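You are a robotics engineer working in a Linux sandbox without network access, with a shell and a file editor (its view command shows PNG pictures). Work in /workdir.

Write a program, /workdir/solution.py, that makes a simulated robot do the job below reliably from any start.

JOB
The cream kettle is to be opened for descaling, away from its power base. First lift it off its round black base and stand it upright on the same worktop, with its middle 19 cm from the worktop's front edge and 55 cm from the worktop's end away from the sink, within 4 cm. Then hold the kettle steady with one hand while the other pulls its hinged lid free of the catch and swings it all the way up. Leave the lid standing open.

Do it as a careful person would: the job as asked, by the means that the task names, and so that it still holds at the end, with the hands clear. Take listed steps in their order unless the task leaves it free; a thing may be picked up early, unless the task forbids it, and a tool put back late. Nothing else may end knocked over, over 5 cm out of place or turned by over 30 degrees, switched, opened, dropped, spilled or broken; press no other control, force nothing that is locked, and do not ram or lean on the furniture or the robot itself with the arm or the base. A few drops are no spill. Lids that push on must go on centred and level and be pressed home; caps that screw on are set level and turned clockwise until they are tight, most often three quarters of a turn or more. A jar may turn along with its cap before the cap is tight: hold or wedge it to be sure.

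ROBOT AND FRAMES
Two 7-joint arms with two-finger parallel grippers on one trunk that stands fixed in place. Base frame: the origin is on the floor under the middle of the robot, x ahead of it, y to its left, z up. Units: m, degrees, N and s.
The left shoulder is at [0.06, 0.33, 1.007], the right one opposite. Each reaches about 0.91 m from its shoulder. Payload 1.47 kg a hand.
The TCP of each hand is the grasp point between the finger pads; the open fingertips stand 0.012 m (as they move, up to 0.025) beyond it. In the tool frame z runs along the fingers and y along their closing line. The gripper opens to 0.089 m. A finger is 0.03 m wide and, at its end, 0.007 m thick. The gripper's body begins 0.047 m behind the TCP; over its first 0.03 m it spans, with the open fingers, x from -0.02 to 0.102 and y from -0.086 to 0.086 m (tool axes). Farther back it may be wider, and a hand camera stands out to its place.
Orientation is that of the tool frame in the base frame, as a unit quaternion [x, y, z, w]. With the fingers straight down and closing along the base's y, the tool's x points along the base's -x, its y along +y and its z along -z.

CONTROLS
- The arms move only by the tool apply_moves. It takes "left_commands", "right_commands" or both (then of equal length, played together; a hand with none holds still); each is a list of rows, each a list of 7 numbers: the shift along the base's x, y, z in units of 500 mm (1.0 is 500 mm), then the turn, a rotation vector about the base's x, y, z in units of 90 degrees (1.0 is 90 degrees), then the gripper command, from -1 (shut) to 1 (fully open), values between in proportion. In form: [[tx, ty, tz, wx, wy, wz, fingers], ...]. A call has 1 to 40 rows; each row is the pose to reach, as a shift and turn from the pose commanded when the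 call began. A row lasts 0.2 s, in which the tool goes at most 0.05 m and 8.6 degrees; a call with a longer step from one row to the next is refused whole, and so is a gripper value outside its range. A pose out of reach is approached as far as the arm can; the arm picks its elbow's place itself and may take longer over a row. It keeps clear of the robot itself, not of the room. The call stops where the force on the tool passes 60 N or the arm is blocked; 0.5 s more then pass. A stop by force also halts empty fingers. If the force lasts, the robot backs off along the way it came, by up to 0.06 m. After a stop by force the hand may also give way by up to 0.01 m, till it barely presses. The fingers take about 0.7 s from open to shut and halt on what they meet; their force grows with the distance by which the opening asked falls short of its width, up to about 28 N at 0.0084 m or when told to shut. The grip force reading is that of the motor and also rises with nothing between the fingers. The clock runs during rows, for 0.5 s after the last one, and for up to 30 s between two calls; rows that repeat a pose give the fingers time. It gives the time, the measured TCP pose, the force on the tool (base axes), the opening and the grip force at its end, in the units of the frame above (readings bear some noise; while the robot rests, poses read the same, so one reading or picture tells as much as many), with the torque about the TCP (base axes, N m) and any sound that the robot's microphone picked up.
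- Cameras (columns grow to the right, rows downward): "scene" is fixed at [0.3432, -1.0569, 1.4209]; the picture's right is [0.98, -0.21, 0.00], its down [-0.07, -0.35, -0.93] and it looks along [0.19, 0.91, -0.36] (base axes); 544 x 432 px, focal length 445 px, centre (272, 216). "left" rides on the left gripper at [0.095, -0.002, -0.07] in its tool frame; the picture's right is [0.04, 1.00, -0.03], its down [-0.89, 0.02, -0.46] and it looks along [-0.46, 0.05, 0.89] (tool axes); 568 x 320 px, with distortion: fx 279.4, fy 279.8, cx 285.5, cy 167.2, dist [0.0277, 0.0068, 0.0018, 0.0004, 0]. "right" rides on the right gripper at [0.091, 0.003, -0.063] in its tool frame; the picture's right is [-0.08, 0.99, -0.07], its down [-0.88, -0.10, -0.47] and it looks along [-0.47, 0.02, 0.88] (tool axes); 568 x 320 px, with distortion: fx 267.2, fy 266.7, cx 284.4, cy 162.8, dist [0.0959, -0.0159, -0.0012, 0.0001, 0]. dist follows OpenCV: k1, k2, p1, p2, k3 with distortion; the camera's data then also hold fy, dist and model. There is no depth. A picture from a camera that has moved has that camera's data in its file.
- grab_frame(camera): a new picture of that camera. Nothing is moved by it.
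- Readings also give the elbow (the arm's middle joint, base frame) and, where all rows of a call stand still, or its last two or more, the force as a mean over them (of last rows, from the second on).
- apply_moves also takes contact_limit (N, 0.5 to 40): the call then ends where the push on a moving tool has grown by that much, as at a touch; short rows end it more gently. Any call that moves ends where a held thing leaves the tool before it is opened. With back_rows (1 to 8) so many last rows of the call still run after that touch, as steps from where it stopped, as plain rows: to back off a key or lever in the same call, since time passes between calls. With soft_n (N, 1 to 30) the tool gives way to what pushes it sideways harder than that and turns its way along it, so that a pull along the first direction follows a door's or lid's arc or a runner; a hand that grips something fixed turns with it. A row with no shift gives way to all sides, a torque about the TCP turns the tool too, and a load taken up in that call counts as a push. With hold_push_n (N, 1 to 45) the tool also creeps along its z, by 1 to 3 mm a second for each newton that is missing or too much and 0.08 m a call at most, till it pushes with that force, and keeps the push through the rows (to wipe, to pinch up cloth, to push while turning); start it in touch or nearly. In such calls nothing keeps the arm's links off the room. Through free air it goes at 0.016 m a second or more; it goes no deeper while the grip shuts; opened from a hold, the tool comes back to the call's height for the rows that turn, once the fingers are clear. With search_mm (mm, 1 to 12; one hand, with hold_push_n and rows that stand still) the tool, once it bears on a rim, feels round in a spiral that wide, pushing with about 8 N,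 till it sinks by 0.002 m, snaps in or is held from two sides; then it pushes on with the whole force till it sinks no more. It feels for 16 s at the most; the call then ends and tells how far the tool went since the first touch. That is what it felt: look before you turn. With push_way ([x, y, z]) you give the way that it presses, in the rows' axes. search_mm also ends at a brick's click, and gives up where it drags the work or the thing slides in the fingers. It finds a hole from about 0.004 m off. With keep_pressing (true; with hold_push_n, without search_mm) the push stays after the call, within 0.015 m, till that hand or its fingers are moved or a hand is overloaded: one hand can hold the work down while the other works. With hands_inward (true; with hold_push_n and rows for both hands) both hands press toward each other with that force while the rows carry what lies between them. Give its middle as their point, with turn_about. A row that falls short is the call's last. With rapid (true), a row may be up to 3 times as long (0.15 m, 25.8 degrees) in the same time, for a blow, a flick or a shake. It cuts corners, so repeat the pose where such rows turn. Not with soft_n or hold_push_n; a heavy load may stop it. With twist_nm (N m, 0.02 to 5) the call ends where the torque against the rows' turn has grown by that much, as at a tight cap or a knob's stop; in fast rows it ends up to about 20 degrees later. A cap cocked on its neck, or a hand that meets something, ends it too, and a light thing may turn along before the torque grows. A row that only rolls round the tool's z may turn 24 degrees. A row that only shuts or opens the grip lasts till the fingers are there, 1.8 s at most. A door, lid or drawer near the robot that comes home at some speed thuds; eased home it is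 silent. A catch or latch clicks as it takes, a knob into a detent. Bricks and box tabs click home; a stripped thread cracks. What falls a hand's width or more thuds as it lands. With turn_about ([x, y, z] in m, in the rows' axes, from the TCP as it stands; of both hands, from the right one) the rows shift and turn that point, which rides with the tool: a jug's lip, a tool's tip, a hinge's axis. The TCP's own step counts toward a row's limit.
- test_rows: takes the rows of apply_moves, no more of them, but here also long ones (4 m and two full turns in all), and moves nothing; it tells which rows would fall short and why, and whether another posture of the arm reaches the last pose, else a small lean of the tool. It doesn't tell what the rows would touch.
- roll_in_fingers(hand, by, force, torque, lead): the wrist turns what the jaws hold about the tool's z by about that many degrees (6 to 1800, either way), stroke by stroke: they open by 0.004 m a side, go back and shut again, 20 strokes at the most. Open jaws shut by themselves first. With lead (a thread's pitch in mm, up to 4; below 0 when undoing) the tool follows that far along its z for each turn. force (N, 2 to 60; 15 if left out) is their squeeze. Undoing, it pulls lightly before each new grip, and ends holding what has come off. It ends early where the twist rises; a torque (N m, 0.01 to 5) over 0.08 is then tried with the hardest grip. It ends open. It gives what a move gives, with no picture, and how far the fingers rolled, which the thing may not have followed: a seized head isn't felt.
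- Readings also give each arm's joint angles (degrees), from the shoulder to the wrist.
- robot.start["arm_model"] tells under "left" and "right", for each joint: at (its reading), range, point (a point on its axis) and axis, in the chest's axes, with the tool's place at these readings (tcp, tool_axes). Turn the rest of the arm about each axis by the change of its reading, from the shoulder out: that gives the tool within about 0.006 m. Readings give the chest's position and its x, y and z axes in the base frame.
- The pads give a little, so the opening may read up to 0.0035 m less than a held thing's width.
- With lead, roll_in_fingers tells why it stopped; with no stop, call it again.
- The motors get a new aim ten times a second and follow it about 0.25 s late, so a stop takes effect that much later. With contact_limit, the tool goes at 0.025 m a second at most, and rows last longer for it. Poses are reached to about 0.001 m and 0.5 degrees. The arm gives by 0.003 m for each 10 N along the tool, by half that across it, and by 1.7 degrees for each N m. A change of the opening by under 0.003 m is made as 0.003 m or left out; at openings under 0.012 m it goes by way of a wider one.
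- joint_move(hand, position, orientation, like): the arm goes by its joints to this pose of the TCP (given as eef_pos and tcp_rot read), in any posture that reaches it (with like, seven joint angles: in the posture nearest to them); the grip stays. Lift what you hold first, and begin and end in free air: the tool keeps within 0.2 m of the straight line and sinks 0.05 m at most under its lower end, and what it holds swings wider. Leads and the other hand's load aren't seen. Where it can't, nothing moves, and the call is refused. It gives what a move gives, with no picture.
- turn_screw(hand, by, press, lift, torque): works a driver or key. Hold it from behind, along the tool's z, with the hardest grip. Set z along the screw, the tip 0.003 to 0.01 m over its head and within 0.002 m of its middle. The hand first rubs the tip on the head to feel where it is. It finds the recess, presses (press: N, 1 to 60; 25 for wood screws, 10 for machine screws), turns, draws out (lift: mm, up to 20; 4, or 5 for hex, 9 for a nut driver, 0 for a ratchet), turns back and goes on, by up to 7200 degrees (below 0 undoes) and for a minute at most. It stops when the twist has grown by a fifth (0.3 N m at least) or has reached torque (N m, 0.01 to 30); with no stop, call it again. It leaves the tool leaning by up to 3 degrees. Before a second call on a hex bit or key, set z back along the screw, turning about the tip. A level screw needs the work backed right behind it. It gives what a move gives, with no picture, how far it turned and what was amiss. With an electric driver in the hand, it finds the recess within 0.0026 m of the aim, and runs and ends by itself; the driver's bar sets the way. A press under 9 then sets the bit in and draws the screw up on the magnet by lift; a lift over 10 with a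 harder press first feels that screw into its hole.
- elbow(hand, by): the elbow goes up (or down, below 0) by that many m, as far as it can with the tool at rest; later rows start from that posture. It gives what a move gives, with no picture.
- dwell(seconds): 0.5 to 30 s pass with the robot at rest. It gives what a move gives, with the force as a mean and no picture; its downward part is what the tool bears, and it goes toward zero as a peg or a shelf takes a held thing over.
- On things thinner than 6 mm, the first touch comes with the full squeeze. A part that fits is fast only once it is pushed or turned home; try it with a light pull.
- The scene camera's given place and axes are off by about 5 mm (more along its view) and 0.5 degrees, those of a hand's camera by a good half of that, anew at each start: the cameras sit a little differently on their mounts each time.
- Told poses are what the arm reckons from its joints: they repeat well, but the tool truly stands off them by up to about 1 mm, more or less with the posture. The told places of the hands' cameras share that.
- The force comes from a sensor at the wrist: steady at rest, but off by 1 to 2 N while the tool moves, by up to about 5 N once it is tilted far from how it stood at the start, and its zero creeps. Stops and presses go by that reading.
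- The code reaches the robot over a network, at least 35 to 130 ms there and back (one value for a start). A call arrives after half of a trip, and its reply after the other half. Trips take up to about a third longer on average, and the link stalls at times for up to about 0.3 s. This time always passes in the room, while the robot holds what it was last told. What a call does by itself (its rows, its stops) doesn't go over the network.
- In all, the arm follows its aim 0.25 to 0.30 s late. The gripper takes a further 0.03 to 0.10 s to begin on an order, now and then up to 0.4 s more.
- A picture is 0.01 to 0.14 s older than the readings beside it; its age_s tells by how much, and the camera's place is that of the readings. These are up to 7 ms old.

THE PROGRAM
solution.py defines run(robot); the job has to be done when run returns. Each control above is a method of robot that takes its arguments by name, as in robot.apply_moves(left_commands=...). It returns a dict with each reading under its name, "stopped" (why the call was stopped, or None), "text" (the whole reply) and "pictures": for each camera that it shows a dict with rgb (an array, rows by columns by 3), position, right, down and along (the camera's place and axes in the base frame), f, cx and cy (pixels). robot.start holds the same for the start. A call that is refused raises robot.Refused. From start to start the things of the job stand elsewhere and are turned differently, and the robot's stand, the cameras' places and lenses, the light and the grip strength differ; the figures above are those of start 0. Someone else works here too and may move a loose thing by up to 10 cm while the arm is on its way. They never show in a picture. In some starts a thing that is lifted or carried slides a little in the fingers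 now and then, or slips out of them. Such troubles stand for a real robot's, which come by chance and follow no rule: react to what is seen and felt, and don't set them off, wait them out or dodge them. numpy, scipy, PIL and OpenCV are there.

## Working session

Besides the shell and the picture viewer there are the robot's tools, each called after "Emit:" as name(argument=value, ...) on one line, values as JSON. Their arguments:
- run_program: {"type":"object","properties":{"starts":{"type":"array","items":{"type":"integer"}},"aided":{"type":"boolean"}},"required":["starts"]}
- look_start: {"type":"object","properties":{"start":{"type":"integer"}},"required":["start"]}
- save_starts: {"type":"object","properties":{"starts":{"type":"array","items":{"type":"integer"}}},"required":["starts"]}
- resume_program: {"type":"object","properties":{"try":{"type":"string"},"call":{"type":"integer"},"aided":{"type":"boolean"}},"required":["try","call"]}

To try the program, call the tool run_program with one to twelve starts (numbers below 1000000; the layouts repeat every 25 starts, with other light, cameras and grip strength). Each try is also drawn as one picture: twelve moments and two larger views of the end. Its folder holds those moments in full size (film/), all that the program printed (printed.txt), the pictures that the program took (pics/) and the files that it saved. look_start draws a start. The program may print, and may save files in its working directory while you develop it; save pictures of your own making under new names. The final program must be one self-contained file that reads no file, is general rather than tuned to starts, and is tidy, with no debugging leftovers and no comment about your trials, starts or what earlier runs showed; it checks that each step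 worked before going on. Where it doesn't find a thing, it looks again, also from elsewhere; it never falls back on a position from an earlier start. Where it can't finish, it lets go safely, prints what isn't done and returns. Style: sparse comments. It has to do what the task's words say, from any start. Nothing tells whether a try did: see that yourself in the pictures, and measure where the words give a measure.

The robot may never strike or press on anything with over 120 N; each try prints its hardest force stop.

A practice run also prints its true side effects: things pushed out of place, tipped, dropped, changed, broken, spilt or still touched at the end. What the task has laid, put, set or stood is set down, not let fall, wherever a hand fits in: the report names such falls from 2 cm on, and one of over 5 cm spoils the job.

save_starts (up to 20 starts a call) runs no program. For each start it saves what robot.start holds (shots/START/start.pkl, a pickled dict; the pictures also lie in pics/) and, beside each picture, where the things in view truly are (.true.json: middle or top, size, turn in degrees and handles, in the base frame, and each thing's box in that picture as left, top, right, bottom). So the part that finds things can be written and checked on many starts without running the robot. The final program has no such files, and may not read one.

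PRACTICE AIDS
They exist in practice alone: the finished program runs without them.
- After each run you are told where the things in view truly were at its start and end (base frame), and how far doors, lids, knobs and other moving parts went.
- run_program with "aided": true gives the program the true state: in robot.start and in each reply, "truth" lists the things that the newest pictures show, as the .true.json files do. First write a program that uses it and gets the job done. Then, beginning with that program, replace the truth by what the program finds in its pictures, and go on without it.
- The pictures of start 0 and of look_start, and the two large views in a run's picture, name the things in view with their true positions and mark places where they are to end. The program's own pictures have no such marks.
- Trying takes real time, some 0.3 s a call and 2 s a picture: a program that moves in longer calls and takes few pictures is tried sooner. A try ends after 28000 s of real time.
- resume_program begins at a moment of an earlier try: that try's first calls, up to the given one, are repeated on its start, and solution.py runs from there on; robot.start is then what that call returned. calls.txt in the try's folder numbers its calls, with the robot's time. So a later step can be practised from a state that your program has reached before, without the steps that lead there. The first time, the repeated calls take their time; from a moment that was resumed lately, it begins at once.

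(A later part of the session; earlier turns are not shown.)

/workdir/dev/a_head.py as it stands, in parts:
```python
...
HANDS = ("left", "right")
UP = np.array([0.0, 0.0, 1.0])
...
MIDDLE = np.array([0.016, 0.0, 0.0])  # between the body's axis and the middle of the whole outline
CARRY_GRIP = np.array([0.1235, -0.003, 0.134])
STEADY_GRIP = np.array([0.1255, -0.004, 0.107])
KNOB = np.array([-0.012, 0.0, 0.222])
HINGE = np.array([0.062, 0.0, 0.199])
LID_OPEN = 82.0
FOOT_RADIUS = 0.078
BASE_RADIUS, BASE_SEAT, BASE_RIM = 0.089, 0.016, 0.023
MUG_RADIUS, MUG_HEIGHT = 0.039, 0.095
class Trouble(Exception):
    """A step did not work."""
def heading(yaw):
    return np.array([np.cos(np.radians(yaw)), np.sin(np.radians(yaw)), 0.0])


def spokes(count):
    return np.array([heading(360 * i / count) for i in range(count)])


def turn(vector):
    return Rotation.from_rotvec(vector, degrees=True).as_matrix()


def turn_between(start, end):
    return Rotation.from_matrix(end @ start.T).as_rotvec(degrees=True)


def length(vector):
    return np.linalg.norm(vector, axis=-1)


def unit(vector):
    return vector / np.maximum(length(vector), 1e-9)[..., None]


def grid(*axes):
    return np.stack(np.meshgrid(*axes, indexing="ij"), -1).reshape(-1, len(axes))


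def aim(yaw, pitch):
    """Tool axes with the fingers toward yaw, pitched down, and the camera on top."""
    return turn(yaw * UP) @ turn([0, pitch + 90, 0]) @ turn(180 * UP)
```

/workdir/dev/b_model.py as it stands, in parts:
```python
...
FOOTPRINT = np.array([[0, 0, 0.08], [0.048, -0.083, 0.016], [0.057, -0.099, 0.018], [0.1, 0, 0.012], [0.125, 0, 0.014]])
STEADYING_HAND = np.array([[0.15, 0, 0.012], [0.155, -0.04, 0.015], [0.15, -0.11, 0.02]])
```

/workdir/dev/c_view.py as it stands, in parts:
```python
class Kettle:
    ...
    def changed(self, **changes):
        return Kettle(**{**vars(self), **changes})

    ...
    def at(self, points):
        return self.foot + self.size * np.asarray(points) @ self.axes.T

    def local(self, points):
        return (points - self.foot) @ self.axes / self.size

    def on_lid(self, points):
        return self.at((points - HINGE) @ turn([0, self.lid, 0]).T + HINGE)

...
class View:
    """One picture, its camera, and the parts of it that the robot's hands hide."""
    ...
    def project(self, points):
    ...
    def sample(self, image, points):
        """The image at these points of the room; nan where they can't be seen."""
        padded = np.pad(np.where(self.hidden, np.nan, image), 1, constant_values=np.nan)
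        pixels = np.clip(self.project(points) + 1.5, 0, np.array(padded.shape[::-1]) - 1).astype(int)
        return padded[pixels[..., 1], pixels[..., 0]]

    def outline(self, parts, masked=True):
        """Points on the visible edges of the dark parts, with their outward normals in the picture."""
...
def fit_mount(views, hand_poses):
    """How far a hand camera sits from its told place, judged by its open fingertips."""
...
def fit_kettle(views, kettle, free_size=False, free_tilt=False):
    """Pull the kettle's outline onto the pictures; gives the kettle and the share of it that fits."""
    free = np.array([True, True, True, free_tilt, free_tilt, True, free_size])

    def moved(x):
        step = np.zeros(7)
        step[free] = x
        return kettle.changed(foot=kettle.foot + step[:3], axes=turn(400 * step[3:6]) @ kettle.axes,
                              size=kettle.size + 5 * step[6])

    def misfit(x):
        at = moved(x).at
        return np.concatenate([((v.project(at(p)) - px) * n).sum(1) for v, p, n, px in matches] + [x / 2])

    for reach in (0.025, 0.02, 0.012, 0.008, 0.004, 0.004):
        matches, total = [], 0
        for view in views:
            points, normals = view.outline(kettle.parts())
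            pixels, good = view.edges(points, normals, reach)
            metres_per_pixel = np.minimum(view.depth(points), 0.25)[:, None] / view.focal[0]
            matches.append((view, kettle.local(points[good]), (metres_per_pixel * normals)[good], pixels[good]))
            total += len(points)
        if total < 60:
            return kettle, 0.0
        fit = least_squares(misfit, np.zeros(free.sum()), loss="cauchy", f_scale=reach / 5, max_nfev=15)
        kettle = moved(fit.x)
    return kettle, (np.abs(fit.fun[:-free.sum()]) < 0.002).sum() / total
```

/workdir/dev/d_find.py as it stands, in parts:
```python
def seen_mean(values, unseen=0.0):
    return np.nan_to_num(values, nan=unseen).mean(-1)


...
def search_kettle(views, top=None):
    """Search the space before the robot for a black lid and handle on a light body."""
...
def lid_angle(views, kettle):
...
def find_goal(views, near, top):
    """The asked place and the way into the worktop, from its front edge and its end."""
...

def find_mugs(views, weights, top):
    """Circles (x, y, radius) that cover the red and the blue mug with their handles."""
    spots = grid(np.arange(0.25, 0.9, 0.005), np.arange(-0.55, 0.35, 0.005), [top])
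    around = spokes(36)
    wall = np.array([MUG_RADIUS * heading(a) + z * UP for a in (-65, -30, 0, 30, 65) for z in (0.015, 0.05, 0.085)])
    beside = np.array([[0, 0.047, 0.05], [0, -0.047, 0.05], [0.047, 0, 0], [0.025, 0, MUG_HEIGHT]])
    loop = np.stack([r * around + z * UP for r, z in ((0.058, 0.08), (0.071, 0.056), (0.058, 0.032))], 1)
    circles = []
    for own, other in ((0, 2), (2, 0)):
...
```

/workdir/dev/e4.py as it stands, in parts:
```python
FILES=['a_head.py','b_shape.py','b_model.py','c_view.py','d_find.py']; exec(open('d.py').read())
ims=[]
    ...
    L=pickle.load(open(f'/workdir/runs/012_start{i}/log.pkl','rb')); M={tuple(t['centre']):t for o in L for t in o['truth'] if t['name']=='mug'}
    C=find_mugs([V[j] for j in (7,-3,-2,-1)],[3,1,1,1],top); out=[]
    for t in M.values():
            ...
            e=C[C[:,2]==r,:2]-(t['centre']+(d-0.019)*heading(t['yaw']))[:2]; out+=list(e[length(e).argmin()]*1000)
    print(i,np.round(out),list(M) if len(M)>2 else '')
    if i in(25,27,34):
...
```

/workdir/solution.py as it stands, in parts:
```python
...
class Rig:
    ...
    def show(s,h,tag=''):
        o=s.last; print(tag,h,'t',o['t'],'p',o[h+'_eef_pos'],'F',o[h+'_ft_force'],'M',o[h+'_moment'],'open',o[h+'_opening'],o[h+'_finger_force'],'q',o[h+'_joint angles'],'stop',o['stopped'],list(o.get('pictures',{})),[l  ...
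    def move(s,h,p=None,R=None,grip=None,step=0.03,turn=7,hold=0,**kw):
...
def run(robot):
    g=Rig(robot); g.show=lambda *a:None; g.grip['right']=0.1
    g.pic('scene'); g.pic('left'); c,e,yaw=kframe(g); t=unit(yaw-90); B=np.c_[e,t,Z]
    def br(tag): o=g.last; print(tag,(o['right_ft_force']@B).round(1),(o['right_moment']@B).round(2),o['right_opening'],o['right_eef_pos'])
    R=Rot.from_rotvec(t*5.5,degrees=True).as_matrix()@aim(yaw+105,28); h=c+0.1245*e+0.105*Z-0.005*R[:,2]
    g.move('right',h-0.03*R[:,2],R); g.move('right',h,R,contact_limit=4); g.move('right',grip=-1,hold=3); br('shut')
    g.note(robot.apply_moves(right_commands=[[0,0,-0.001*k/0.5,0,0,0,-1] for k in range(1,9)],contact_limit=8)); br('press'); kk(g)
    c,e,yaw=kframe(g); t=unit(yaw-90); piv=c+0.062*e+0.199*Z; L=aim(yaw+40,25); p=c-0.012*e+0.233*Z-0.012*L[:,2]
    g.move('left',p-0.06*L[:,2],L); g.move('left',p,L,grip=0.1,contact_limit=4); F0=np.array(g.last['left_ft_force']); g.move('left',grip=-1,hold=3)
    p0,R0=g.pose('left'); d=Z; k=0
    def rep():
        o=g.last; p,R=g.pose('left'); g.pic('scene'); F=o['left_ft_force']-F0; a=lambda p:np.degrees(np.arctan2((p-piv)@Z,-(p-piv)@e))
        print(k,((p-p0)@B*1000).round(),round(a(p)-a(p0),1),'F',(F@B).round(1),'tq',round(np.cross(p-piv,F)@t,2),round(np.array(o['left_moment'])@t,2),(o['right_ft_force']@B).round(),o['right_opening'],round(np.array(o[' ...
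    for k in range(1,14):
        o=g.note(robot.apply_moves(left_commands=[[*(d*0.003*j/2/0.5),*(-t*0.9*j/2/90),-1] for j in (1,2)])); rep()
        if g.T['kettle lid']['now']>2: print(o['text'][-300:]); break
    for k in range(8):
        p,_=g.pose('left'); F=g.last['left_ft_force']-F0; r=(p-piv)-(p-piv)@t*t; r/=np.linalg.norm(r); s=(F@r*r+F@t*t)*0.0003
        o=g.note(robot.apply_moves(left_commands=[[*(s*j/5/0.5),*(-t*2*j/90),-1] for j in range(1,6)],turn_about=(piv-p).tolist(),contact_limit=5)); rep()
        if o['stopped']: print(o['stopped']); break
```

View /workdir/dev/a.png

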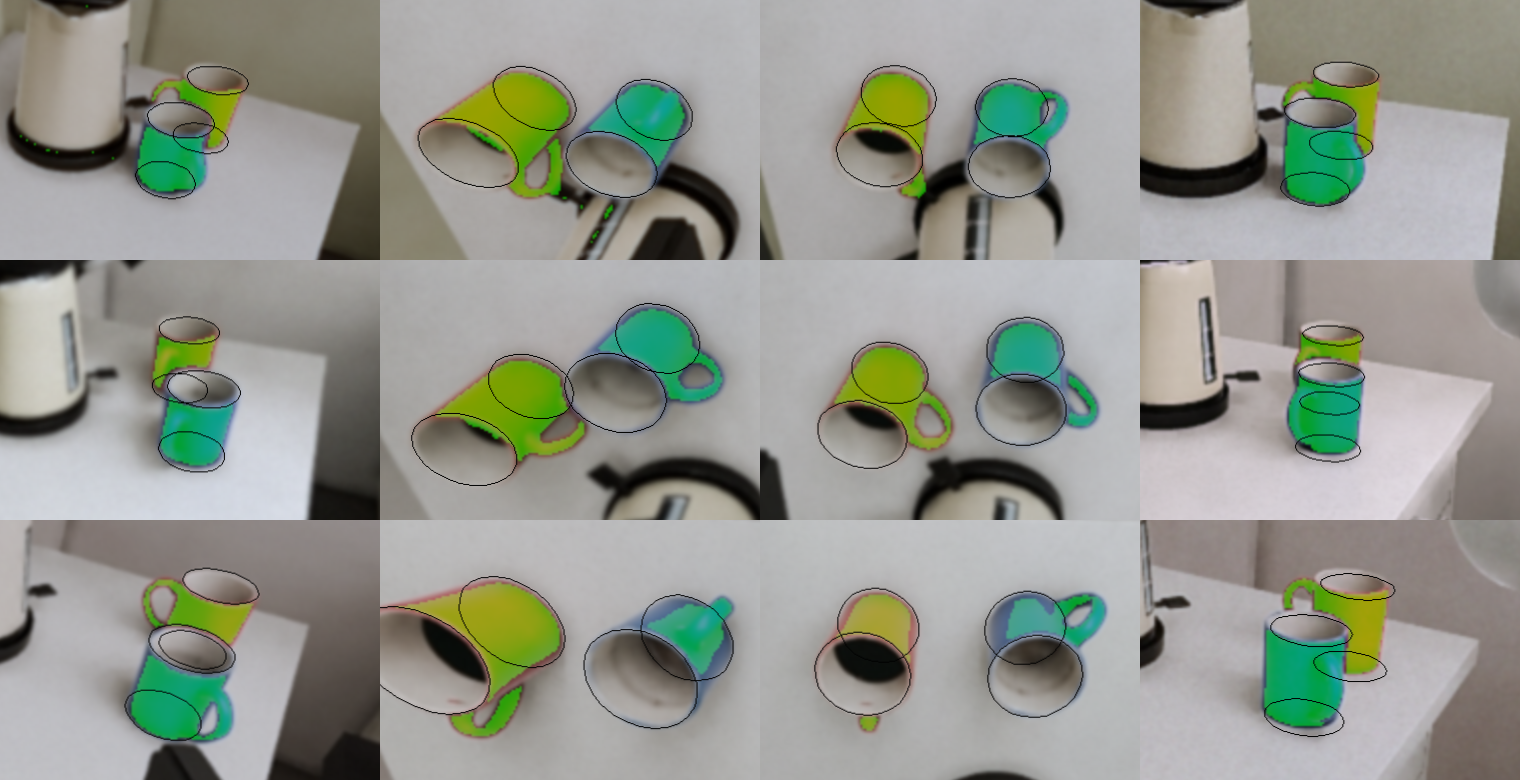

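```bash
cd /workdir/dev && python3 - <<'E'
s=open('d_find.py').read()
a=s.index('def find_mugs')
s=s[:a]+'''def colour_mask(view, channel):
    """Where the picture is clearly red (channel 0) or blue (2); nan where it is the other."""
    def strong(c):
        return (view.rgb[..., c] > 1.2 * view.rgb[..., 2 - c] + 0.06) & (view.rgb[..., c] > (1.35 - c / 7) * view.rgb[..., 1])

    return np.where(strong(2 - channel), np.nan, strong(channel))


def find_mug(views, weights, top, channel):
    """Circles (x, y, radius) that cover the mug of this colour and its handle."""
    masks = [colour_mask(view, channel) for view in views]
    spots = grid(np.arange(0.25, 0.9, 0.004), np.arange(-0.55, 0.35, 0.004), [top])
    wall = np.array([MUG_RADIUS * heading(a) + z * UP for a in (-70, -35, 0, 35, 70) for z in (0.008, 0.05, 0.088)])
    beside = np.array([r * heading(a) + z * UP for r, z, angles in (
        (0.043, 0.05, (-90, 90)), (0.042, 0.0, (-50, 0, 50)), (0.032, MUG_HEIGHT, (-50, 0, 50))) for a in angles])
    score = 0.0
    for view, weight, mask in zip(views, weights, masks):
        toward = unit((view.position - spots) * [1, 1, 0])
        frames = np.stack([toward, np.cross(UP, toward), np.broadcast_to(UP, toward.shape)], 1)
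        inside, outside = (seen_mean(view.sample(mask, spots[:, None] + p @ frames), 0.3) for p in (wall, beside))
        score = score + weight * (inside - outside) / sum(weights)
    DBG2.append(score.max())  # DEV
    if score.max() < 0.2:
        return []
    middle = spots[score.argmax()]
    body = middle + np.vstack([(MUG_RADIUS + 0.004) * spokes(24) + z * UP for z in (0, MUG_HEIGHT)])
    loops = middle + np.stack([r * spokes(36) + z * UP for r, z in ((0.058, 0.08), (0.071, 0.056), (0.058, 0.032))], 1)
    votes = 0.0
    for view, weight, mask in zip(views, weights, masks):
        cv2.fillConvexPoly(mask, cv2.convexHull(view.project(body).astype(np.int32)), np.nan)
        votes = votes + weight * seen_mean(view.sample(mask, loops), 0.3)
    ways = spokes(36)[votes >= 0.95 * votes.max()]
    return [[*middle[:2], MUG_RADIUS]] + [[*(middle + 0.066 * way)[:2], 0.011] for way in ways]


'''
open('d_find.py','w').write(s)
s=open('e4.py').read()
s=s.replace("C=find_mugs([V[j] for j in (7,-3,-2,-1)],[3,1,1,1],top)","C=np.array([c for ch in (0,2) for c in find_mug([V[j] for j in (7,-3,-2,-1)],[3,1,1,0.5],top,ch)])").replace("list(M) if len(M)>2 else ''","len(C),np.round(np.array(DBG2)*100)")
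open('e4.py','w').write(s)
E
python3 e4.py
cat > e_move.py <<'E'
# ---------------------------------------------------------------- moving

def gaps(path, outline, obstacles):
    """Clearances between an outline of circles, placed at each (x, y, yaw), and the obstacles."""
    centres = path[:, :2] @ [1, 1j] + np.exp(1j * np.radians(path[:, 2])) * (outline[:, :2] @ [1, 1j])[:, None]
    return np.abs(centres.T[..., None] - obstacles[:, :2] @ [1, 1j]) - outline[:, 2:] - obstacles[:, 2]


def plan_path(kettle, goal, yaw, mugs):
    """Waypoints (x, y, yaw) for the kettle's foot that bend round behind the mugs."""
    start = np.array([*kettle.foot[:2], kettle.yaw])
    end = np.array([*(goal - turn(yaw * UP) @ MIDDLE)[:2], yaw])
    scale = np.array([1, 1, 0.0025])
    share = np.linspace(0, 1, 3 + int(length((end - start) * scale) / 0.028))[1:, None]

    def cost(x):
        path = np.vstack([start, x.reshape(-1, 3) / scale])
        passed = np.vstack([path[1:], (path[1:] + path[:-1]) / 2])
        return np.concatenate([
            (np.diff(path, axis=0) * scale).ravel(),
            2 * np.minimum(gaps(passed, FOOTPRINT * kettle.size, mugs) - 0.035, 0).ravel(),
            4 * np.minimum(gaps(path[-1:], STEADYING_HAND, mugs) - 0.015, 0).ravel(),
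            4 * np.maximum(path[:, 0] - max(start[0] + 0.02, goal[0] + 0.2), 0),
            (path[-1] - end) * scale * [10, 10, 2]])

    guess = start + (end - start) * share ** [4, 1, 1]
    return least_squares(cost, (guess * scale).ravel(), max_nfev=60).x.reshape(-1, 3) / scale


class Arms:
    """The robot's controls, with its latest readings."""

    def __init__(self, robot):
        self.robot = robot
        self.state = robot.start
        self.grip = dict.fromkeys(HANDS, 1.0)

    def read(self, hand, name):
        return np.array(self.state[f"{hand}_{name}"], float)

    def pose(self, hand):
        return self.read(hand, "eef_pos"), Rotation.from_quat(self.read(hand, "tcp_rot")).as_matrix()

    def hands(self):
        return {hand: (*self.pose(hand), float(self.read(hand, "opening"))) for hand in HANDS}

    def shot(self, camera):
        return camera, self.robot.grab_frame(camera=camera)["pictures"][camera], self.hands()

    def play(self, hand, steps, **options):
        """Run rows of shift and turn; tells whether they ran to their end."""
        rows = [[*(np.array(step) / [0.5, 0.5, 0.5, 90, 90, 90]).tolist(), self.grip[hand]] for step in steps]
        self.state = self.robot.apply_moves(**{f"{hand}_commands": rows}, **options)
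        return not self.state["stopped"]

    def nudge(self, hand, shift, rotation=(0, 0, 0), pace=0.03, **options):
        count = int(np.clip(np.ceil(max(length(shift) / pace, length(rotation) / min(7, 700 * pace))), 1, 40))
        return self.play(hand, np.linspace(0, np.r_[shift, rotation], count + 1)[1:], **options)

    def move(self, hand, position, axes, **options):
        here, facing = self.pose(hand)
        return self.nudge(hand, position - here, turn_between(facing, axes), **options)

    def miss(self, hand, position, axes):
        here, facing = self.pose(hand)
        return max(length(position - here), 0.001 * length(turn_between(facing, axes)))

    def go(self, hand, position, axes, within=0.02, **options):
        if not self.move(hand, position, axes, **options) and self.miss(hand, position, axes) > 0.003:
            raise Trouble(f"the {hand} hand met something on its way")
        if self.miss(hand, position, axes) > within:
            raise Trouble(f"the {hand} hand can't reach its place")

    def back_off(self, hand, distance):
        self.nudge(hand, -distance * self.pose(hand)[1][:, 2], contact_limit=10)

    def set_opening(self, hand, opening):
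        self.grip[hand] = float(np.clip(opening / 0.0443 - 1, -1, 1))
        self.play(hand, np.zeros((3, 6)))

    def shut_on(self, hand, what):
        self.set_opening(hand, 0.0)
        if not 0.018 < self.read(hand, "opening") < 0.031:
            raise Trouble(f"the {hand} fingers didn't close on the {what}")

    def take_posture(self, hand, position, axes, like):
        """Go to a pose by the joints, with the elbow placed as in like."""
        model, chest = self.robot.start["arm_model"][hand], np.array(self.state["chest position"])

        def misfit(angles):
            tcp, tool = np.array(model["tcp"]), np.array(model["tool_axes"]).T
            for i in reversed(range(7)):
                rotation = turn(unit(np.array(model["axis"][i])) * (angles[i] - model["at"][i]))
                tcp, tool = model["point"][i] + rotation @ (tcp - model["point"][i]), rotation @ tool
            return np.r_[chest + tcp - position, 0.005 * turn_between(tool, axes), 0.05 * (angles[2] - like[2])]

        angles = least_squares(misfit, np.array(like, float)).x
        self.state = self.robot.joint_move(hand=hand, position=position.tolist(), like=angles.tolist(),
                                           orientation=Rotation.from_matrix(axes).as_quat().tolist())
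        if self.miss(hand, position, axes) > 0.02:
            raise Trouble(f"the {hand} arm didn't reach its posture")


E
cat > f_job.py <<'E'
# ---------------------------------------------------------------- the job

POSTURES = {"left": [12, -36, -30, 130, 62, 68, -90], "right": [0, -45, 5, 130, 0, 45, 0]}
LOOKOUTS = {"left": (np.array([0.46, 0.32, 1.27]), -60, 8), "right": (np.array([0.5, -0.32, 1.27]), 5, 22)}


class Job:
    def __init__(self, robot):
        self.robot = robot
        self.arms = Arms(robot)
        self.mounts = dict.fromkeys((*HANDS, "scene"), np.zeros(3))
        self.kettle = self.base = self.top = self.goal = self.inward = None
        self.overview = []
        self.undone = ["the kettle doesn't stand at its place", "its lid isn't standing open"]

    def view(self, shot):
        return View(*shot, self.mounts[shot[0]])

    def look(self, *cameras):
        return [self.view(self.arms.shot(camera)) for camera in cameras]

    def go_to_lookouts(self, swing=0):
        for hand, (position, yaw, pitch) in LOOKOUTS.items():
            here, facing = self.arms.pose(hand)
            if here[2] < position[2] - 0.05:
                self.arms.move(hand, np.append(here[:2], position[2] - 0.05), facing, contact_limit=10)
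            self.arms.grip[hand] = 1.0
            self.arms.move(hand, position, aim(yaw + swing, pitch))

    def survey(self):
        arms = self.arms
        shots = [(camera, picture, arms.hands()) for camera, picture in self.robot.start["pictures"].items()]
        for hand, (position, yaw, pitch) in LOOKOUTS.items():
            if arms.read(hand, "opening") < 0.087:
                arms.set_opening(hand, 0.089)
            arms.take_posture(hand, position, aim(yaw, pitch), POSTURES[hand])
        position, yaw, pitch = LOOKOUTS["left"]
        arms.go("left", position + [0.02, -0.15, 0], aim(yaw - 22, pitch + 17))
        shots.append(arms.shot("left"))
        arms.go("left", position, aim(yaw, pitch))
        shots += [arms.shot(hand) for hand in HANDS]
        for hand in HANDS:
            own = [shot for shot in shots if shot[0] == hand and shot[2][hand][2] > 0.087]
            self.mounts[hand] = fit_mount([self.view(shot) for shot in own], [shot[2][hand][:2] for shot in own])
        self.overview = [self.view(shot) for shot in shots]

        views = self.locate(self.overview[-2:])
        sized, _ = fit_kettle(views, self.kettle, free_size=True)
        if abs(sized.size - 1) > 0.025:
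            self.kettle = sized
        self.top = self.kettle.foot[2] - BASE_SEAT
        for swing in (-20, 20, None):
            self.goal, self.inward, support = find_goal(self.overview, self.kettle.foot, self.top)
            if support > 0.3:
                return
            if swing:
                self.go_to_lookouts(swing)
                self.overview += self.look(*HANDS)
        raise Trouble("the worktop's edges weren't found")

    def locate(self, views):
        """Find the kettle in these views, or else from elsewhere; gives the views that showed it."""
        share = 0.0
        if self.kettle:
            kettle, share = fit_kettle(views, self.kettle, free_tilt=self.kettle.tilt > 0.1)
            if length(kettle.foot - self.kettle.foot) > 0.01:
                kettle, share = fit_kettle(views, kettle, free_tilt=True)
        for swing in (None, 0, 25, -25):
            if share > 0.75:
                break
            if swing is not None:
                self.go_to_lookouts(swing)
            if swing is not None or len(views) < 2:
                views = self.look(*HANDS)
            kettle, share = search_kettle(views + self.look("scene"), self.top)
            if share > 0.55:
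                break
        else:
            raise Trouble("no upright kettle was found")
        if kettle.tilt < 3:
            on_base = self.top is None or kettle.foot[2] > self.top + BASE_SEAT / 2
            kettle, _ = fit_kettle(views, kettle.changed(axes=turn(kettle.yaw * UP), on_base=on_base))
            self.base = kettle.foot if on_base else self.base
        self.kettle = kettle
        dbg(self, "locate", kettle, share)  # DEV
        return views

    def close_in(self, hand, stations):
        """Go by the stations toward the kettle, and begin anew whenever it is seen to have moved."""
        for _ in range(4):
            for station, cameras, guard in stations:
                before = self.kettle
                self.arms.go(hand, *station(before), **guard)
                self.locate(self.look(*cameras))
                if self.arms.miss(hand, *station(self.kettle)) > 0.015:
                    break
            else:
                return
        raise Trouble("the kettle keeps moving")

    def let_go(self, hand, distance):
        if self.arms.grip[hand] < 1:
            self.arms.set_opening(hand, max(0.038, self.arms.read(hand, "opening") + 0.008))
            self.arms.back_off(hand, distance)
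            self.arms.set_opening(hand, 0.089)

    def placed(self, within):
        kettle = self.kettle
        return (length((kettle.at(MIDDLE) - self.goal)[:2]) < within and kettle.tilt < 3
                and abs(kettle.foot[2] - self.top) < 0.012)

    def take_handle(self, pitch):
        """Grip the handle's bar from the side, so that the pads bear the kettle's leverage."""
        arms = self.arms

        def pose(kettle, back=0.0, above=0.0, pitch=pitch):
            return kettle.at(CARRY_GRIP + [0, -back, above]), kettle.axes @ aim(90, pitch)

        if self.kettle.on_base and arms.pose("right")[0][2] > self.top + 0.32:
            # Lining the forearm up with the grip keeps the wrist off its limits.
            way, shoulder = heading(self.kettle.yaw + 90), np.array([0.06, -0.33, LOOKOUTS["right"][0][2]])
            reach = unit((self.kettle.at(CARRY_GRIP) - 0.22 * way - shoulder) * [1, 1, 0])
            arms.take_posture("right", shoulder + 0.24 * reach + 0.22 * way, aim(self.kettle.yaw + 90, 28), POSTURES["right"])
        self.close_in("right", [(lambda k: pose(k, 0.105, 0.13, 33), ["right"], {}),
                                (lambda k: pose(k, 0.07, 0.06), ["right"], {"contact_limit": 5})])
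        arms.set_opening("right", 0.044)
        arms.go("right", *pose(self.kettle, 0.008), within=0.006, contact_limit=4)
        arms.set_opening("right", 0.032)
        arms.move("right", *pose(self.kettle), pace=0.002, contact_limit=3)
        if arms.miss("right", *pose(self.kettle)) > 0.008:
            raise Trouble("the fingers didn't get round the handle")
        unloaded = arms.read("right", "ft_force")[2]
        arms.shut_on("right", "handle")
        return unloaded

    def carry(self, unloaded):
        """Lift the kettle and carry it low over the worktop, round the mugs, to above its place."""
        arms, start = self.arms, self.kettle
        position, axes = arms.pose("right")
        grip, grip_axes = start.local(position), start.axes.T @ axes
        fresh = self.look("left", "scene")
        weights = [4, 2] + [5 / len(self.overview)] * len(self.overview)
        mugs = np.reshape([c for channel in (0, 2) for c in find_mug(fresh + self.overview, weights, self.top, channel)], (-1, 3))
        path = np.vstack([[*start.foot[:2], start.yaw], plan_path(start, self.goal, self.inward - 108, mugs)])
        beneath = BASE_RIM * (gaps(path, FOOTPRINT[:1], np.array([[*self.base[:2], BASE_RADIUS]])).ravel() < 0.035)
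        blocked = gaps(path, FOOTPRINT, mugs).min((1, 2), initial=1.0) < -0.015
        dbg(self, "path", None, gaps(path, FOOTPRINT, mugs).min(initial=1.0), gaps(path[-1:], STEADYING_HAND, mugs).min(initial=1.0), len(mugs))  # DEV
        if blocked[-1]:
            raise Trouble("a mug stands where the kettle is to go")
        beneath[np.convolve(blocked, np.ones(3), "same") > 0] = MUG_HEIGHT

        def seen_sag():
            """How far the foot's lowest edge hangs under where the grip should hold it."""
            position, axes = arms.pose("right")
            held = start.changed(axes=axes @ grip_axes.T, on_base=False)
            held = held.changed(foot=held.foot + position - held.at(grip))
            self.kettle = held
            if arms.read("right", "opening") < 0.015:
                raise Trouble("the kettle slipped out of the fingers")
            seen, share = fit_kettle(self.look(*HANDS), held, free_tilt=True)
            dbg(self, "held", seen, share, unloaded - arms.read("right", "ft_force")[2], arms.read("right", "opening"), *(seen.local(position) - grip))  # DEV
            if share < 0.5:
                if unloaded - arms.read("right", "ft_force")[2] < 4:
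                    raise Trouble("the hand no longer bears the kettle")
                return 0.01
            self.kettle = seen
            if seen.tilt > 14 or length(seen.local(position) - grip) > 0.02:
                raise Trouble("the kettle slid in the fingers")
            return np.clip(held.foot[2] - seen.at(FOOT_RADIUS * spokes(16))[:, 2].min(), 0.0, 0.024)

        def feel():
            return np.r_[arms.read("right", "opening") / 0.0015, arms.read("right", "ft_force")[2] / 3]

        sag, felt = 0.0, feel()
        for (x, y, yaw), height in zip(path, beneath):
            for _ in range(6):
                target = start.changed(foot=np.array([x, y, self.top + height + 0.012 + sag]), axes=turn(yaw * UP))
                pose = target.at(grip), target.axes @ grip_axes
                rise = (pose[0] - arms.pose("right")[0])[2]
                if rise > 0.003:
                    arms.nudge("right", rise * UP, pace=0.003)
                if np.abs(feel() - felt).max() < 1:
                    arms.move("right", *pose, pace=0.005, contact_limit=6)
                    if np.abs(feel() - felt).max() < 1 and arms.miss("right", *pose) < 0.008:
                        break
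                sag, felt = seen_sag(), feel()
            else:
                raise Trouble("the kettle can't be carried on")
            self.kettle = target.changed(foot=np.array([x, y, self.top]), on_base=False)

    def set_down(self, unloaded):
        """Lower the hand until what is beneath has taken the kettle's weight."""
        for _ in range(50):
            load = unloaded - self.arms.read("right", "ft_force")[2]
            if load < 2 or self.arms.pose("right")[0][2] < self.top + CARRY_GRIP[2] - 0.02:
                return
            self.arms.nudge("right", -np.clip(0.0004 * load, 0.001, 0.004) * UP, pace=0.002)

    def relocate(self):
        misses = 0
        for _ in range(8):
            try:
                unloaded = self.take_handle(pitch=47 if misses < 2 else 38)
            except Trouble as trouble:
                print(f"Trying again: {trouble}.")
                misses += 1
            else:
                try:
                    self.carry(unloaded)
                except Trouble as trouble:
                    print(f"Setting the kettle down: {trouble}.")
                finally:
                    self.set_down(unloaded)
            self.let_go("right", 0.14)
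            self.locate(self.look(*HANDS))
            if self.placed(within=0.017):
                return
        if not self.placed(within=0.03):
            raise Trouble("the kettle couldn't be brought to its place")

    def steady(self):
        """Hold the handle low, leaning so that the grip keeps the kettle's far side down."""
        def pose(kettle, back=0.0):
            axes = kettle.axes @ turn([0, -5.5, 0]) @ aim(105, 28)
            return kettle.at(STEADY_GRIP) - back * axes[:, 2], axes

        self.arms.set_opening("right", 0.049)
        self.close_in("right", [(lambda k: pose(k, 0.09), ["right"], {"contact_limit": 6})])
        self.arms.go("right", *pose(self.kettle), within=0.006, contact_limit=4)
        self.arms.shut_on("right", "handle")
        self.arms.nudge("right", -0.002 * UP)

    def take_knob(self, higher):
        def pose(kettle, back=0.0):
            axes = kettle.axes @ turn([0, kettle.lid, 0]) @ aim(40, 25)
            return kettle.on_lid(KNOB + (0.011 + higher) * UP) - (0.012 + back) * axes[:, 2], axes

        self.close_in("left", [(lambda k: pose(k, 0.12), ["left"], {}),
                               (lambda k: pose(k, 0.06), ["left"], {"contact_limit": 5})])
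        self.arms.set_opening("left", 0.049)
        self.arms.go("left", *pose(self.kettle), within=0.006, contact_limit=4)
        unloaded = self.arms.read("left", "ft_force")
        self.arms.shut_on("left", "knob")
        return unloaded

    def swing_lid(self, unloaded):
        arms, kettle = self.arms, self.kettle
        hinge, axis = kettle.at(HINGE), kettle.axes[:, 1]

        def bearing():
            x, _, z = kettle.local(arms.pose("left")[0]) - HINGE
            return np.degrees(np.arctan2(z, -x))

        def feel():
            """The lid's angle, the torque against opening it, and the force that serves nothing."""
            for hand, what in (("left", "knob"), ("right", "handle")):
                if arms.read(hand, "opening") < 0.012:
                    raise Trouble(f"the {what} slipped out of the fingers")
            force = arms.read("left", "ft_force") - unloaded
            lever = np.cross(axis, arms.pose("left")[0] - hinge)
            DBG3.append((round(bearing() - shut), round(-force @ lever * 100), round(length(force - force @ unit(lever) * unit(lever)))))  # DEV
            return bearing() - shut, -force @ lever, force - force @ unit(lever) * unit(lever)

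        shut = bearing() - kettle.lid
        # The wrist barely turns while the catch holds, or the knob would creep out of the pads.
        for _ in range(25):
            angle, torque, strain = feel()
            if angle > 6 and torque < 0.4:
                break
            if torque > 3.4 or not arms.nudge("left", 0.003 * UP, 0.9 * axis, pace=0.002):
                raise Trouble("the catch doesn't give")
        else:
            raise Trouble("the catch doesn't give")

        running = 0.0
        for _ in range(40):
            near_stop = angle > LID_OPEN - 9
            if near_stop and (angle > LID_OPEN + 12 or angle > LID_OPEN - 2 and torque > running + 0.3 or torque > 1.2):
                return
            running = running if near_stop else torque
            step = 0 if length(strain) > 8 else np.clip(LID_OPEN - 6 - angle, 2, 10)
            arms.nudge("left", 0.0003 * strain * (length(strain) > 2.5), step * axis, pace=0.003,
                       turn_about=(hinge - arms.pose("left")[0]).tolist())
            angle, torque, strain = feel()
            if torque > 1.2 and angle < LID_OPEN - 9:
                raise Trouble("the lid is blocked")

    def open_lid(self):
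        for attempt in range(5):
            try:
                self.steady()
                self.swing_lid(self.take_knob(higher=0.002 * (attempt % 2)))
            except Trouble as trouble:
                print(f"Trying again: {trouble}.")
            print(*DBG3); DBG3.clear()  # DEV
            self.let_go("left", 0.08)
            self.let_go("right", 0.1)
            kettle = self.kettle
            self.arms.move("left", kettle.at([-0.12, -0.12, 0.35]), kettle.axes @ aim(50, 20))
            self.arms.move("right", kettle.at([0.16, -0.13, 0.24]), kettle.axes @ aim(118, 5))
            views = self.look(*HANDS)
            angle = lid_angle(views, kettle)
            self.kettle = kettle.changed(lid=angle if angle > 5 else 0)
            views = self.locate(views)
            dbg(self, "lid", None, angle, lid_angle(views, self.kettle))  # DEV
            if lid_angle(views, self.kettle) > LID_OPEN - 6:
                return
            if not self.placed(within=0.02):
                self.relocate()
        raise Trouble("the lid wouldn't stay open")

    def do(self):
        self.survey()
        dbg(self, "goal", None, *self.goal, self.inward, *np.ravel(DBG))  # DEV
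        self.relocate()
        place = self.undone.pop(0)
        self.open_lid()
        self.undone = [place]
        if not self.placed(within=0.03):
            raise Trouble("the kettle shifted while its lid was opened")


def run(robot):
    job = Job(robot)
    try:
        job.do()
        print("Done: the kettle stands at its place with its lid open.")
    except (Trouble, robot.Refused) as trouble:
        print(f"Not done: {' and '.join(job.undone)} ({trouble}).")
        for hand in HANDS:
            job.let_go(hand, 0.1)
E
cat > g_dbg.py <<'E'


DBG2=[]; DBG3=[]; TR={}; LOG=[]
import pickle
np.set_printoptions(precision=1,suppress=True,linewidth=200)
def dbg(job,tag,k,*vals):
    s=''
    if k is not None and 'kettle lid' in TR:
        s=str(((k.at(HINGE)-TR['kettle lid']['pivot'])@k.axes*1000).round().astype(int))+f" dyaw {k.yaw-TR['kettle']['yaw']:.0f}"
        if tag=='held': s+=f" tilt {k.tilt:.0f}/{TR['kettle']['tilt']} low {(k.at(FOOT_RADIUS*spokes(16))[:,2].min()-job.top)*1000:.0f}/{(TR['kettle']['foot_top_z'][0]-job.top)*1000:.0f}"
    elif tag=='held': s=f"tilt {k.tilt:.0f}"
    elif tag=='locate' and vals[0]>0.75: return
    print(f"{job.arms.state['t']:.0f}s",tag,s,*[f'{float(v):.3g}' if abs(v)>0.1 else f'{float(v):.3f}' for v in vals])
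def _shot(self,camera):
    o=self.robot.grab_frame(camera=camera)
    for t in o.get('truth',[]): TR[t['name']]=t
    r=camera,o['pictures'][camera],self.hands(); LOG.append((r,dict(TR),self.state['t'])); return r
Arms.shot=_shot
_play=Arms.play; MOVES=[]
def _p(self,hand,steps,**kw):
    ok=_play(self,hand,steps,**kw); o=self.state
    MOVES.append(' '.join(str(x) for x in (o['t'],hand,*[o[hand+'_'+k] for k in('eef_pos','ft_force','moment','opening','finger_force','joint angles')],(o['stopped'] or '')[:70])))
    if not ok: print(o['t'],'STOP',o[hand+'_ft_force'],o['stopped'][11:70])
    return ok
Arms.play=_p
_run=run
def run(robot):
    try: _run(robot)
    finally: pickle.dump((robot.start,LOG),open('log.pkl','wb')); open('moves.txt','w').write('\n'.join(MOVES))
E
cat > build.sh <<'E'
cd /workdir/dev
F="a_head.py b_shape.py b_model.py c_view.py d_find.py e_move.py f_job.py"
if [ "$1" = final ]; then cat $F | grep -v '# DEV' > ../solution.py; else cat $F g_dbg.py > ../solution.py; fi
python3 -c "
import sys; sys.dont_write_bytecode=True; sys.path.insert(0,'/workdir'); import solution as s, numpy as np, kin
assert np.allclose(s.aim(33,21),kin.aim(33,21))"
E
bash build.sh
```

```text
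25 [  7.  -8.   7.  -7.   2.  -7.  -3. -12.   8.  -9.   8.  -9.] 4 [61. 74.]
26 [ 3. -6. -5. -7.  7. -8.  6. -6.] 5 [75. 76.]
27 [  1.  -6.  -8.  -4.   4. -13. -38. -14.] 4 [53. 70.]
28 [ 2. -1. -6.  3. -0.  1. -7.  1.] 4 [66. 71.]
29 [ 2. -2.  3. -3.  1. -9.  7. -7.] 6 [58. 75.]
32 [ 1.  0. -3. -4.  3. -5.  4. -5.] 5 [56. 63.]
33 [ 2. -4.  1. -4.  2. -3.  1.  8.] 5 [71. 70.]
34 [-4. -1. -4.  0. -0. -3.  0.  5.] 4 [56. 47.]
35 [ -5.  -3.  -1.   1.  -3. -15.  -5. -12.] 4 [48. 67.]
37 [  2.  -7.  -7.  -3.   5. -10.   4.  -5.] 4 [67. 73.]
38 [ 3. -1.  3. -1.  1. -6.  0.  3.] 4 [59. 69.]
39 [-6.  1. -7.  0.  4. -3.  1. -1.] 4 [70. 73.]
```

```bash
cd /workdir/dev && sed -i 's/for z in (0.008, 0.05, 0.088)\]/for z in (0.012, 0.05, 0.09)]/; s/(0.042, 0.0, (-50, 0, 50)), (0.032, MUG_HEIGHT/(0.04, 0.0, (-50, 0, 50)), (0.024, MUG_HEIGHT/' d_find.py && python3 e4.py && bash build.sh
```

```text
25 [ 7. -4.  7. -3.  2. -3.  5. -0.  8. -5.  8. -5.] 4 [61. 77.]
26 [ 3. -6. -5. -7.  7. -4.  6. -2.] 5 [77. 76.]
27 [ 5. -2. -4.  0.  4. -9. -4. -7.] 4 [50. 73.]
28 [ 2. -1. -6.  3. -0.  1. -7.  1.] 4 [74. 75.]
29 [ 2. -2.  3. -3.  1. -5. -4. -6.] 4 [59. 77.]
32 [-3. -4.  1.  0.  3.  3. -8.  2.] 4 [61. 70.]
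33 [-2. -0. -3.  0.  2. -3.  1.  8.] 5 [74. 65.]
34 [-4. -1. -4.  0. -0. -3.  0.  5.] 4 [59. 49.]
35 [-5.  1. -1.  5. -3. -3. -5.  0.] 4 [61. 76.]
37 [  2.  -3.   3.  -4.   5. -10.   4.  -5.] 4 [74. 69.]
38 [ 3.  3.  3.  3.  1. -2.  1. -5.] 5 [65. 71.]
39 [-6.  1. -7.  0.  4. -3.  1. -1.] 4 [71. 77.]
```

Emit:
run_program(starts=[39,34,36], aided=true)

```text
start 39: the program ran to its end; ended at 160 s after 100 calls; force stops 0; side effects: none; picture: runs/017_start39/film.png
truly, at the start (base frame, m): kettle middle [0.671, -0.146, 1.017], turned -105.0 degrees; right worktop top [0.611, -0.001, 0.904], turned -86.0 degrees; kettle lid middle [0.679, -0.119, 1.118], turned to -0.0 degrees (shut 0.0, open 82.0); mug middle [0.387, -0.214, 0.951], turned 119.0 degrees; mug middle [0.472, -0.295, 0.951], turned 57.0 degrees
truly, at the end (base frame, m): kettle middle [0.474, 0.144, 1.001], turned -101.0 degrees; right worktop top [0.611, -0.001, 0.904], turned -86.0 degrees; kettle lid middle [0.471, 0.122, 1.16], turned to 81.9 degrees (shut 0.0, open 82.0); kettle switch middle [0.375, 0.138, 0.925], turned to 0.0 degrees (shut 0.0, open 14.0); mug middle [0.387, -0.214, 0.951], turned 119.0 degrees; mug middle [0.472, -0.295, 0.951], turned 57.0 degrees; top drawer middle [0.551, -0.061, 0.78], slid to 0.0 (shut 0.0, open 0.475)
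truly, parts that move: kettle lid turns from 0 (shut) to 82 (open) degrees: -0 at the start, -0 to 82 on the way, 81.9 at the end; kettle switch turns from 0 (shut) to 14 (open) degrees: 0 at the start, 0 to 0 on the way, 0 at the end; second drawer slides from 0 (shut) to 475 (open) mm: 0 at the start, 0 to 0 on the way, 0 at the end; top drawer slides from 0 (shut) to 475 (open) mm: 0 at the start, 0 to 0 on the way, 0 at the end
9s locate [-1  0  2] dyaw -0 0.963
9s goal  0.476 0.163 0.905 4 0.733 0.253 0.527 0.316
16s locate [0 0 1] dyaw -0 0.926
20s locate [0 1 0] dyaw -1 0.919
31s path  0.103 0.186 4
36s held [ 2 -1 -3] dyaw -0 tilt 1/0 low 32/35 0.774 11.8 0.025 -0.002 0.000 0.003
84s locate [ 0 -1  1] dyaw 0 0.848
90s locate [0 0 0] dyaw 0 0.899
99s locate [ 1 -1  1] dyaw 1 0.715
104s locate [ 1 -1  0] dyaw -0 0.987
(0, 8, 2) (0, 58, 1) (1, 107, 5) (2, 132, 7) (3, 138, 10) (4, 147, 11) (5, 150, 13) (6, 164, 13) (7, 168, 14) (7, 164, 14) (16, 3, 14) (16, 11, 11) (17, 3, 9) (17, 3, 6) (26, 3, 7) (36, -2, 3) (46, -11, 1) (56, -6, 3) (66, -6, 2) (76, -2, 2) (78, 3, 3) (80, -8, 3) (81, 20, 2) (82, 34, 0)
160s locate [0 0 1] dyaw 1 0.821
160s lid  82 82
Done: the kettle stands at its place with its lid open.

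start 34: the program ran to its end; ended at 246 s after 160 calls; force stops 0; side effects: none; picture: runs/017_start34/film.png
truly, at the start (base frame, m): kettle middle [0.672, -0.231, 1.021], turned -73.0 degrees; right worktop top [0.61, -0.092, 0.907], turned -95.0 degrees; kettle lid middle [0.664, -0.204, 1.122], turned to -0.0 degrees (shut 0.0, open 82.0); mug middle [0.386, -0.147, 0.955], turned 131.0 degrees; mug middle [0.409, -0.305, 0.955], turned -7.0 degrees
truly, at the end (base frame, m): kettle middle [0.497, 0.073, 1.005], turned -107.0 degrees; right worktop top [0.61, -0.092, 0.907], turned -95.0 degrees; kettle lid middle [0.491, 0.053, 1.163], turned to 81.9 degrees (shut 0.0, open 82.0); kettle switch middle [0.398, 0.08, 0.929], turned to 0.0 degrees (shut 0.0, open 14.0); mug middle [0.386, -0.147, 0.955], turned 131.0 degrees; mug middle [0.409, -0.305, 0.955], turned -7.0 degrees; top drawer middle [0.542, -0.142, 0.784], slid to 0.0 (shut 0.0, open 0.475); kettle base middle [0.662, -0.199, 0.919], turned -82.0 degrees
truly, parts that move: kettle lid turns from 0 (shut) to 82 (open) degrees: -0 at the start, -0 to 82 on the way, 81.9 at the end; kettle switch turns from 0 (shut) to 14 (open) degrees: 0 at the start, 0 to 0 on the way, 0 at the end; top drawer slides from 0 (shut) to 475 (open) mm: 0 at the start, 0 to 0 on the way, 0 at the end; second drawer slides from 0 (shut) to 475 (open) mm: 0 at the start, 0 to 0 on the way, 0 at the end
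9s locate [ 2  1 -2] dyaw 0 0.973
9s goal  0.502 0.088 0.905 -4.5 0.712 0.323 0.584 0.259
14s locate [ 2  0 -1] dyaw 0 0.972
18s locate [0 0 1] dyaw 0 0.92
29s path  0.051 0.079 4
32s held [-2  0  0] dyaw -0 tilt 1/2 low 32/30 0.794 13.1 0.024 -0.001 -0.000 0.000
80s locate [ 0  1 -1] dyaw -0 0.827
86s locate [0 0 0] dyaw -0 0.897
100.7 STOP [-0.3, -0.8, -5.6] row 1 (right hand): the force on the tool changed by as muc
104s locate [-1 -1 -2] dyaw 1 0.849
107s locate [-1 -1 -2] dyaw 0 0.698
111s locate [-1 -1 -1] dyaw 0 0.957
124.9 STOP [0.3, 0.1, -0.2] row 2 (left hand): the held thing left the tool; the comman
Trying again: the catch doesn't give.
(0, 0, 0) (0, 55, 3) (1, 85, 5) (3, 97, 6) (4, 98, 6) (8, 106, 7)
137s locate [0 0 0] dyaw 0 0.855
137s lid  10 0.000
140s locate [1 0 0] dyaw -0 0.904
144s locate [ 1 -1  1] dyaw 0 0.885
155s path  0.070 0.078 6
158s held [-1  0 -2] dyaw -1 tilt 1/0 low 3/6 0.729 12.4 0.023 -0.000 0.001 0.003
181s locate [ 0  0 -1] dyaw -0 0.828
188s locate [ 0 -1  0] dyaw 0 0.93
196s locate [ 0 -1  0] dyaw -0 0.697
201s locate [ 0  0 -1] dyaw -1 1
(0, -3, 2) (0, 45, 4) (0, 101, 6) (8, 0, 6) (17, 0, 5) (25, -5, 4) (35, 2, 3) (45, 9, 2) (55, 12, 1) (65, 10, 3) (75, 12, 2) (77, -3, 1) (79, -2, 1) (81, 14, 1) (82, 37, 1) (83, 52, 1)
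246s locate [0 0 0] dyaw -0 0.816
246s lid  82 81
Done: the kettle stands at its place with its lid open.

start 36: the program ran to its end; ended at 162 s after 107 calls; force stops 0; side effects: none; picture: runs/017_start36/film.png
truly, at the start (base frame, m): kettle middle [0.764, -0.197, 1.023], turned -70.0 degrees; right worktop top [0.681, -0.054, 0.909], turned -88.0 degrees; kettle lid middle [0.755, -0.17, 1.124], turned to -0.0 degrees (shut 0.0, open 82.0); mug middle [0.47, -0.28, 0.957], turned 20.0 degrees
truly, at the end (base frame, m): kettle middle [0.56, 0.092, 1.007], turned -112.0 degrees; right worktop top [0.681, -0.054, 0.909], turned -88.0 degrees; kettle lid middle [0.553, 0.072, 1.166], turned to 82.0 degrees (shut 0.0, open 82.0); kettle switch middle [0.462, 0.106, 0.931], turned to 0.0 degrees (shut 0.0, open 14.0); mug middle [0.57, -0.08, 0.957], turned 111.0 degrees; mug middle [0.47, -0.28, 0.957], turned 20.0 degrees
truly, parts that move: kettle lid turns from 0 (shut) to 82 (open) degrees: -0 at the start, -0 to 82 on the way, 82 at the end; kettle switch turns from 0 (shut) to 14 (open) degrees: 0 at the start, 0 to 0 on the way, 0 at the end
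9s locate [ 1  4 -1] dyaw -0 0.961
9s goal  0.554 0.113 0.908 2.5 0.723 0.277 0.609 0.37
15s locate [1 1 0] dyaw -0 0.935
19s locate [ 0  0 -1] dyaw -0 0.872
30s path  0.028 0.021 4
33s held [-2 -1 -3] dyaw -1 tilt 1/1 low 31/35 0.772 9.8 0.025 -0.000 0.001 0.000
43.9 STOP [-0.2, 1.0, -5.6] row 6 (right hand): the force on the tool changed by as muc
44s held [ 5  0 -6] dyaw -1 tilt 7/9 low 11/8 0.473 5.1 0.032 -0.004 -0.003 0.011
45s held [-2  0  0] dyaw -1 tilt 9/9 low 10/7 0.793 9.3 0.029 0.002 -0.002 0.003
96s locate [ 0  2 -2] dyaw 1 0.774
102s locate [ 0  2 -1] dyaw 1 0.893
111s locate [-1  0  0] dyaw -1 0.752
115s locate [-1  0 -1] dyaw -2 0.993
(0, -3, 1) (0, 25, 4) (0, 93, 6) (8, -1, 6) (18, -9, 4) (27, -18, 1) (35, -8, 4) (45, 3, 5) (55, -4, 4) (65, -1, 2) (75, 5, 2) (77, -2, 3) (79, -5, 2) (81, -2, 1) (81, 18, 1) (82, 41, 3)
161s locate [-1  2  1] dyaw -1 0.609
161s lid  83 82
Done: the kettle stands at its place with its lid open.
```

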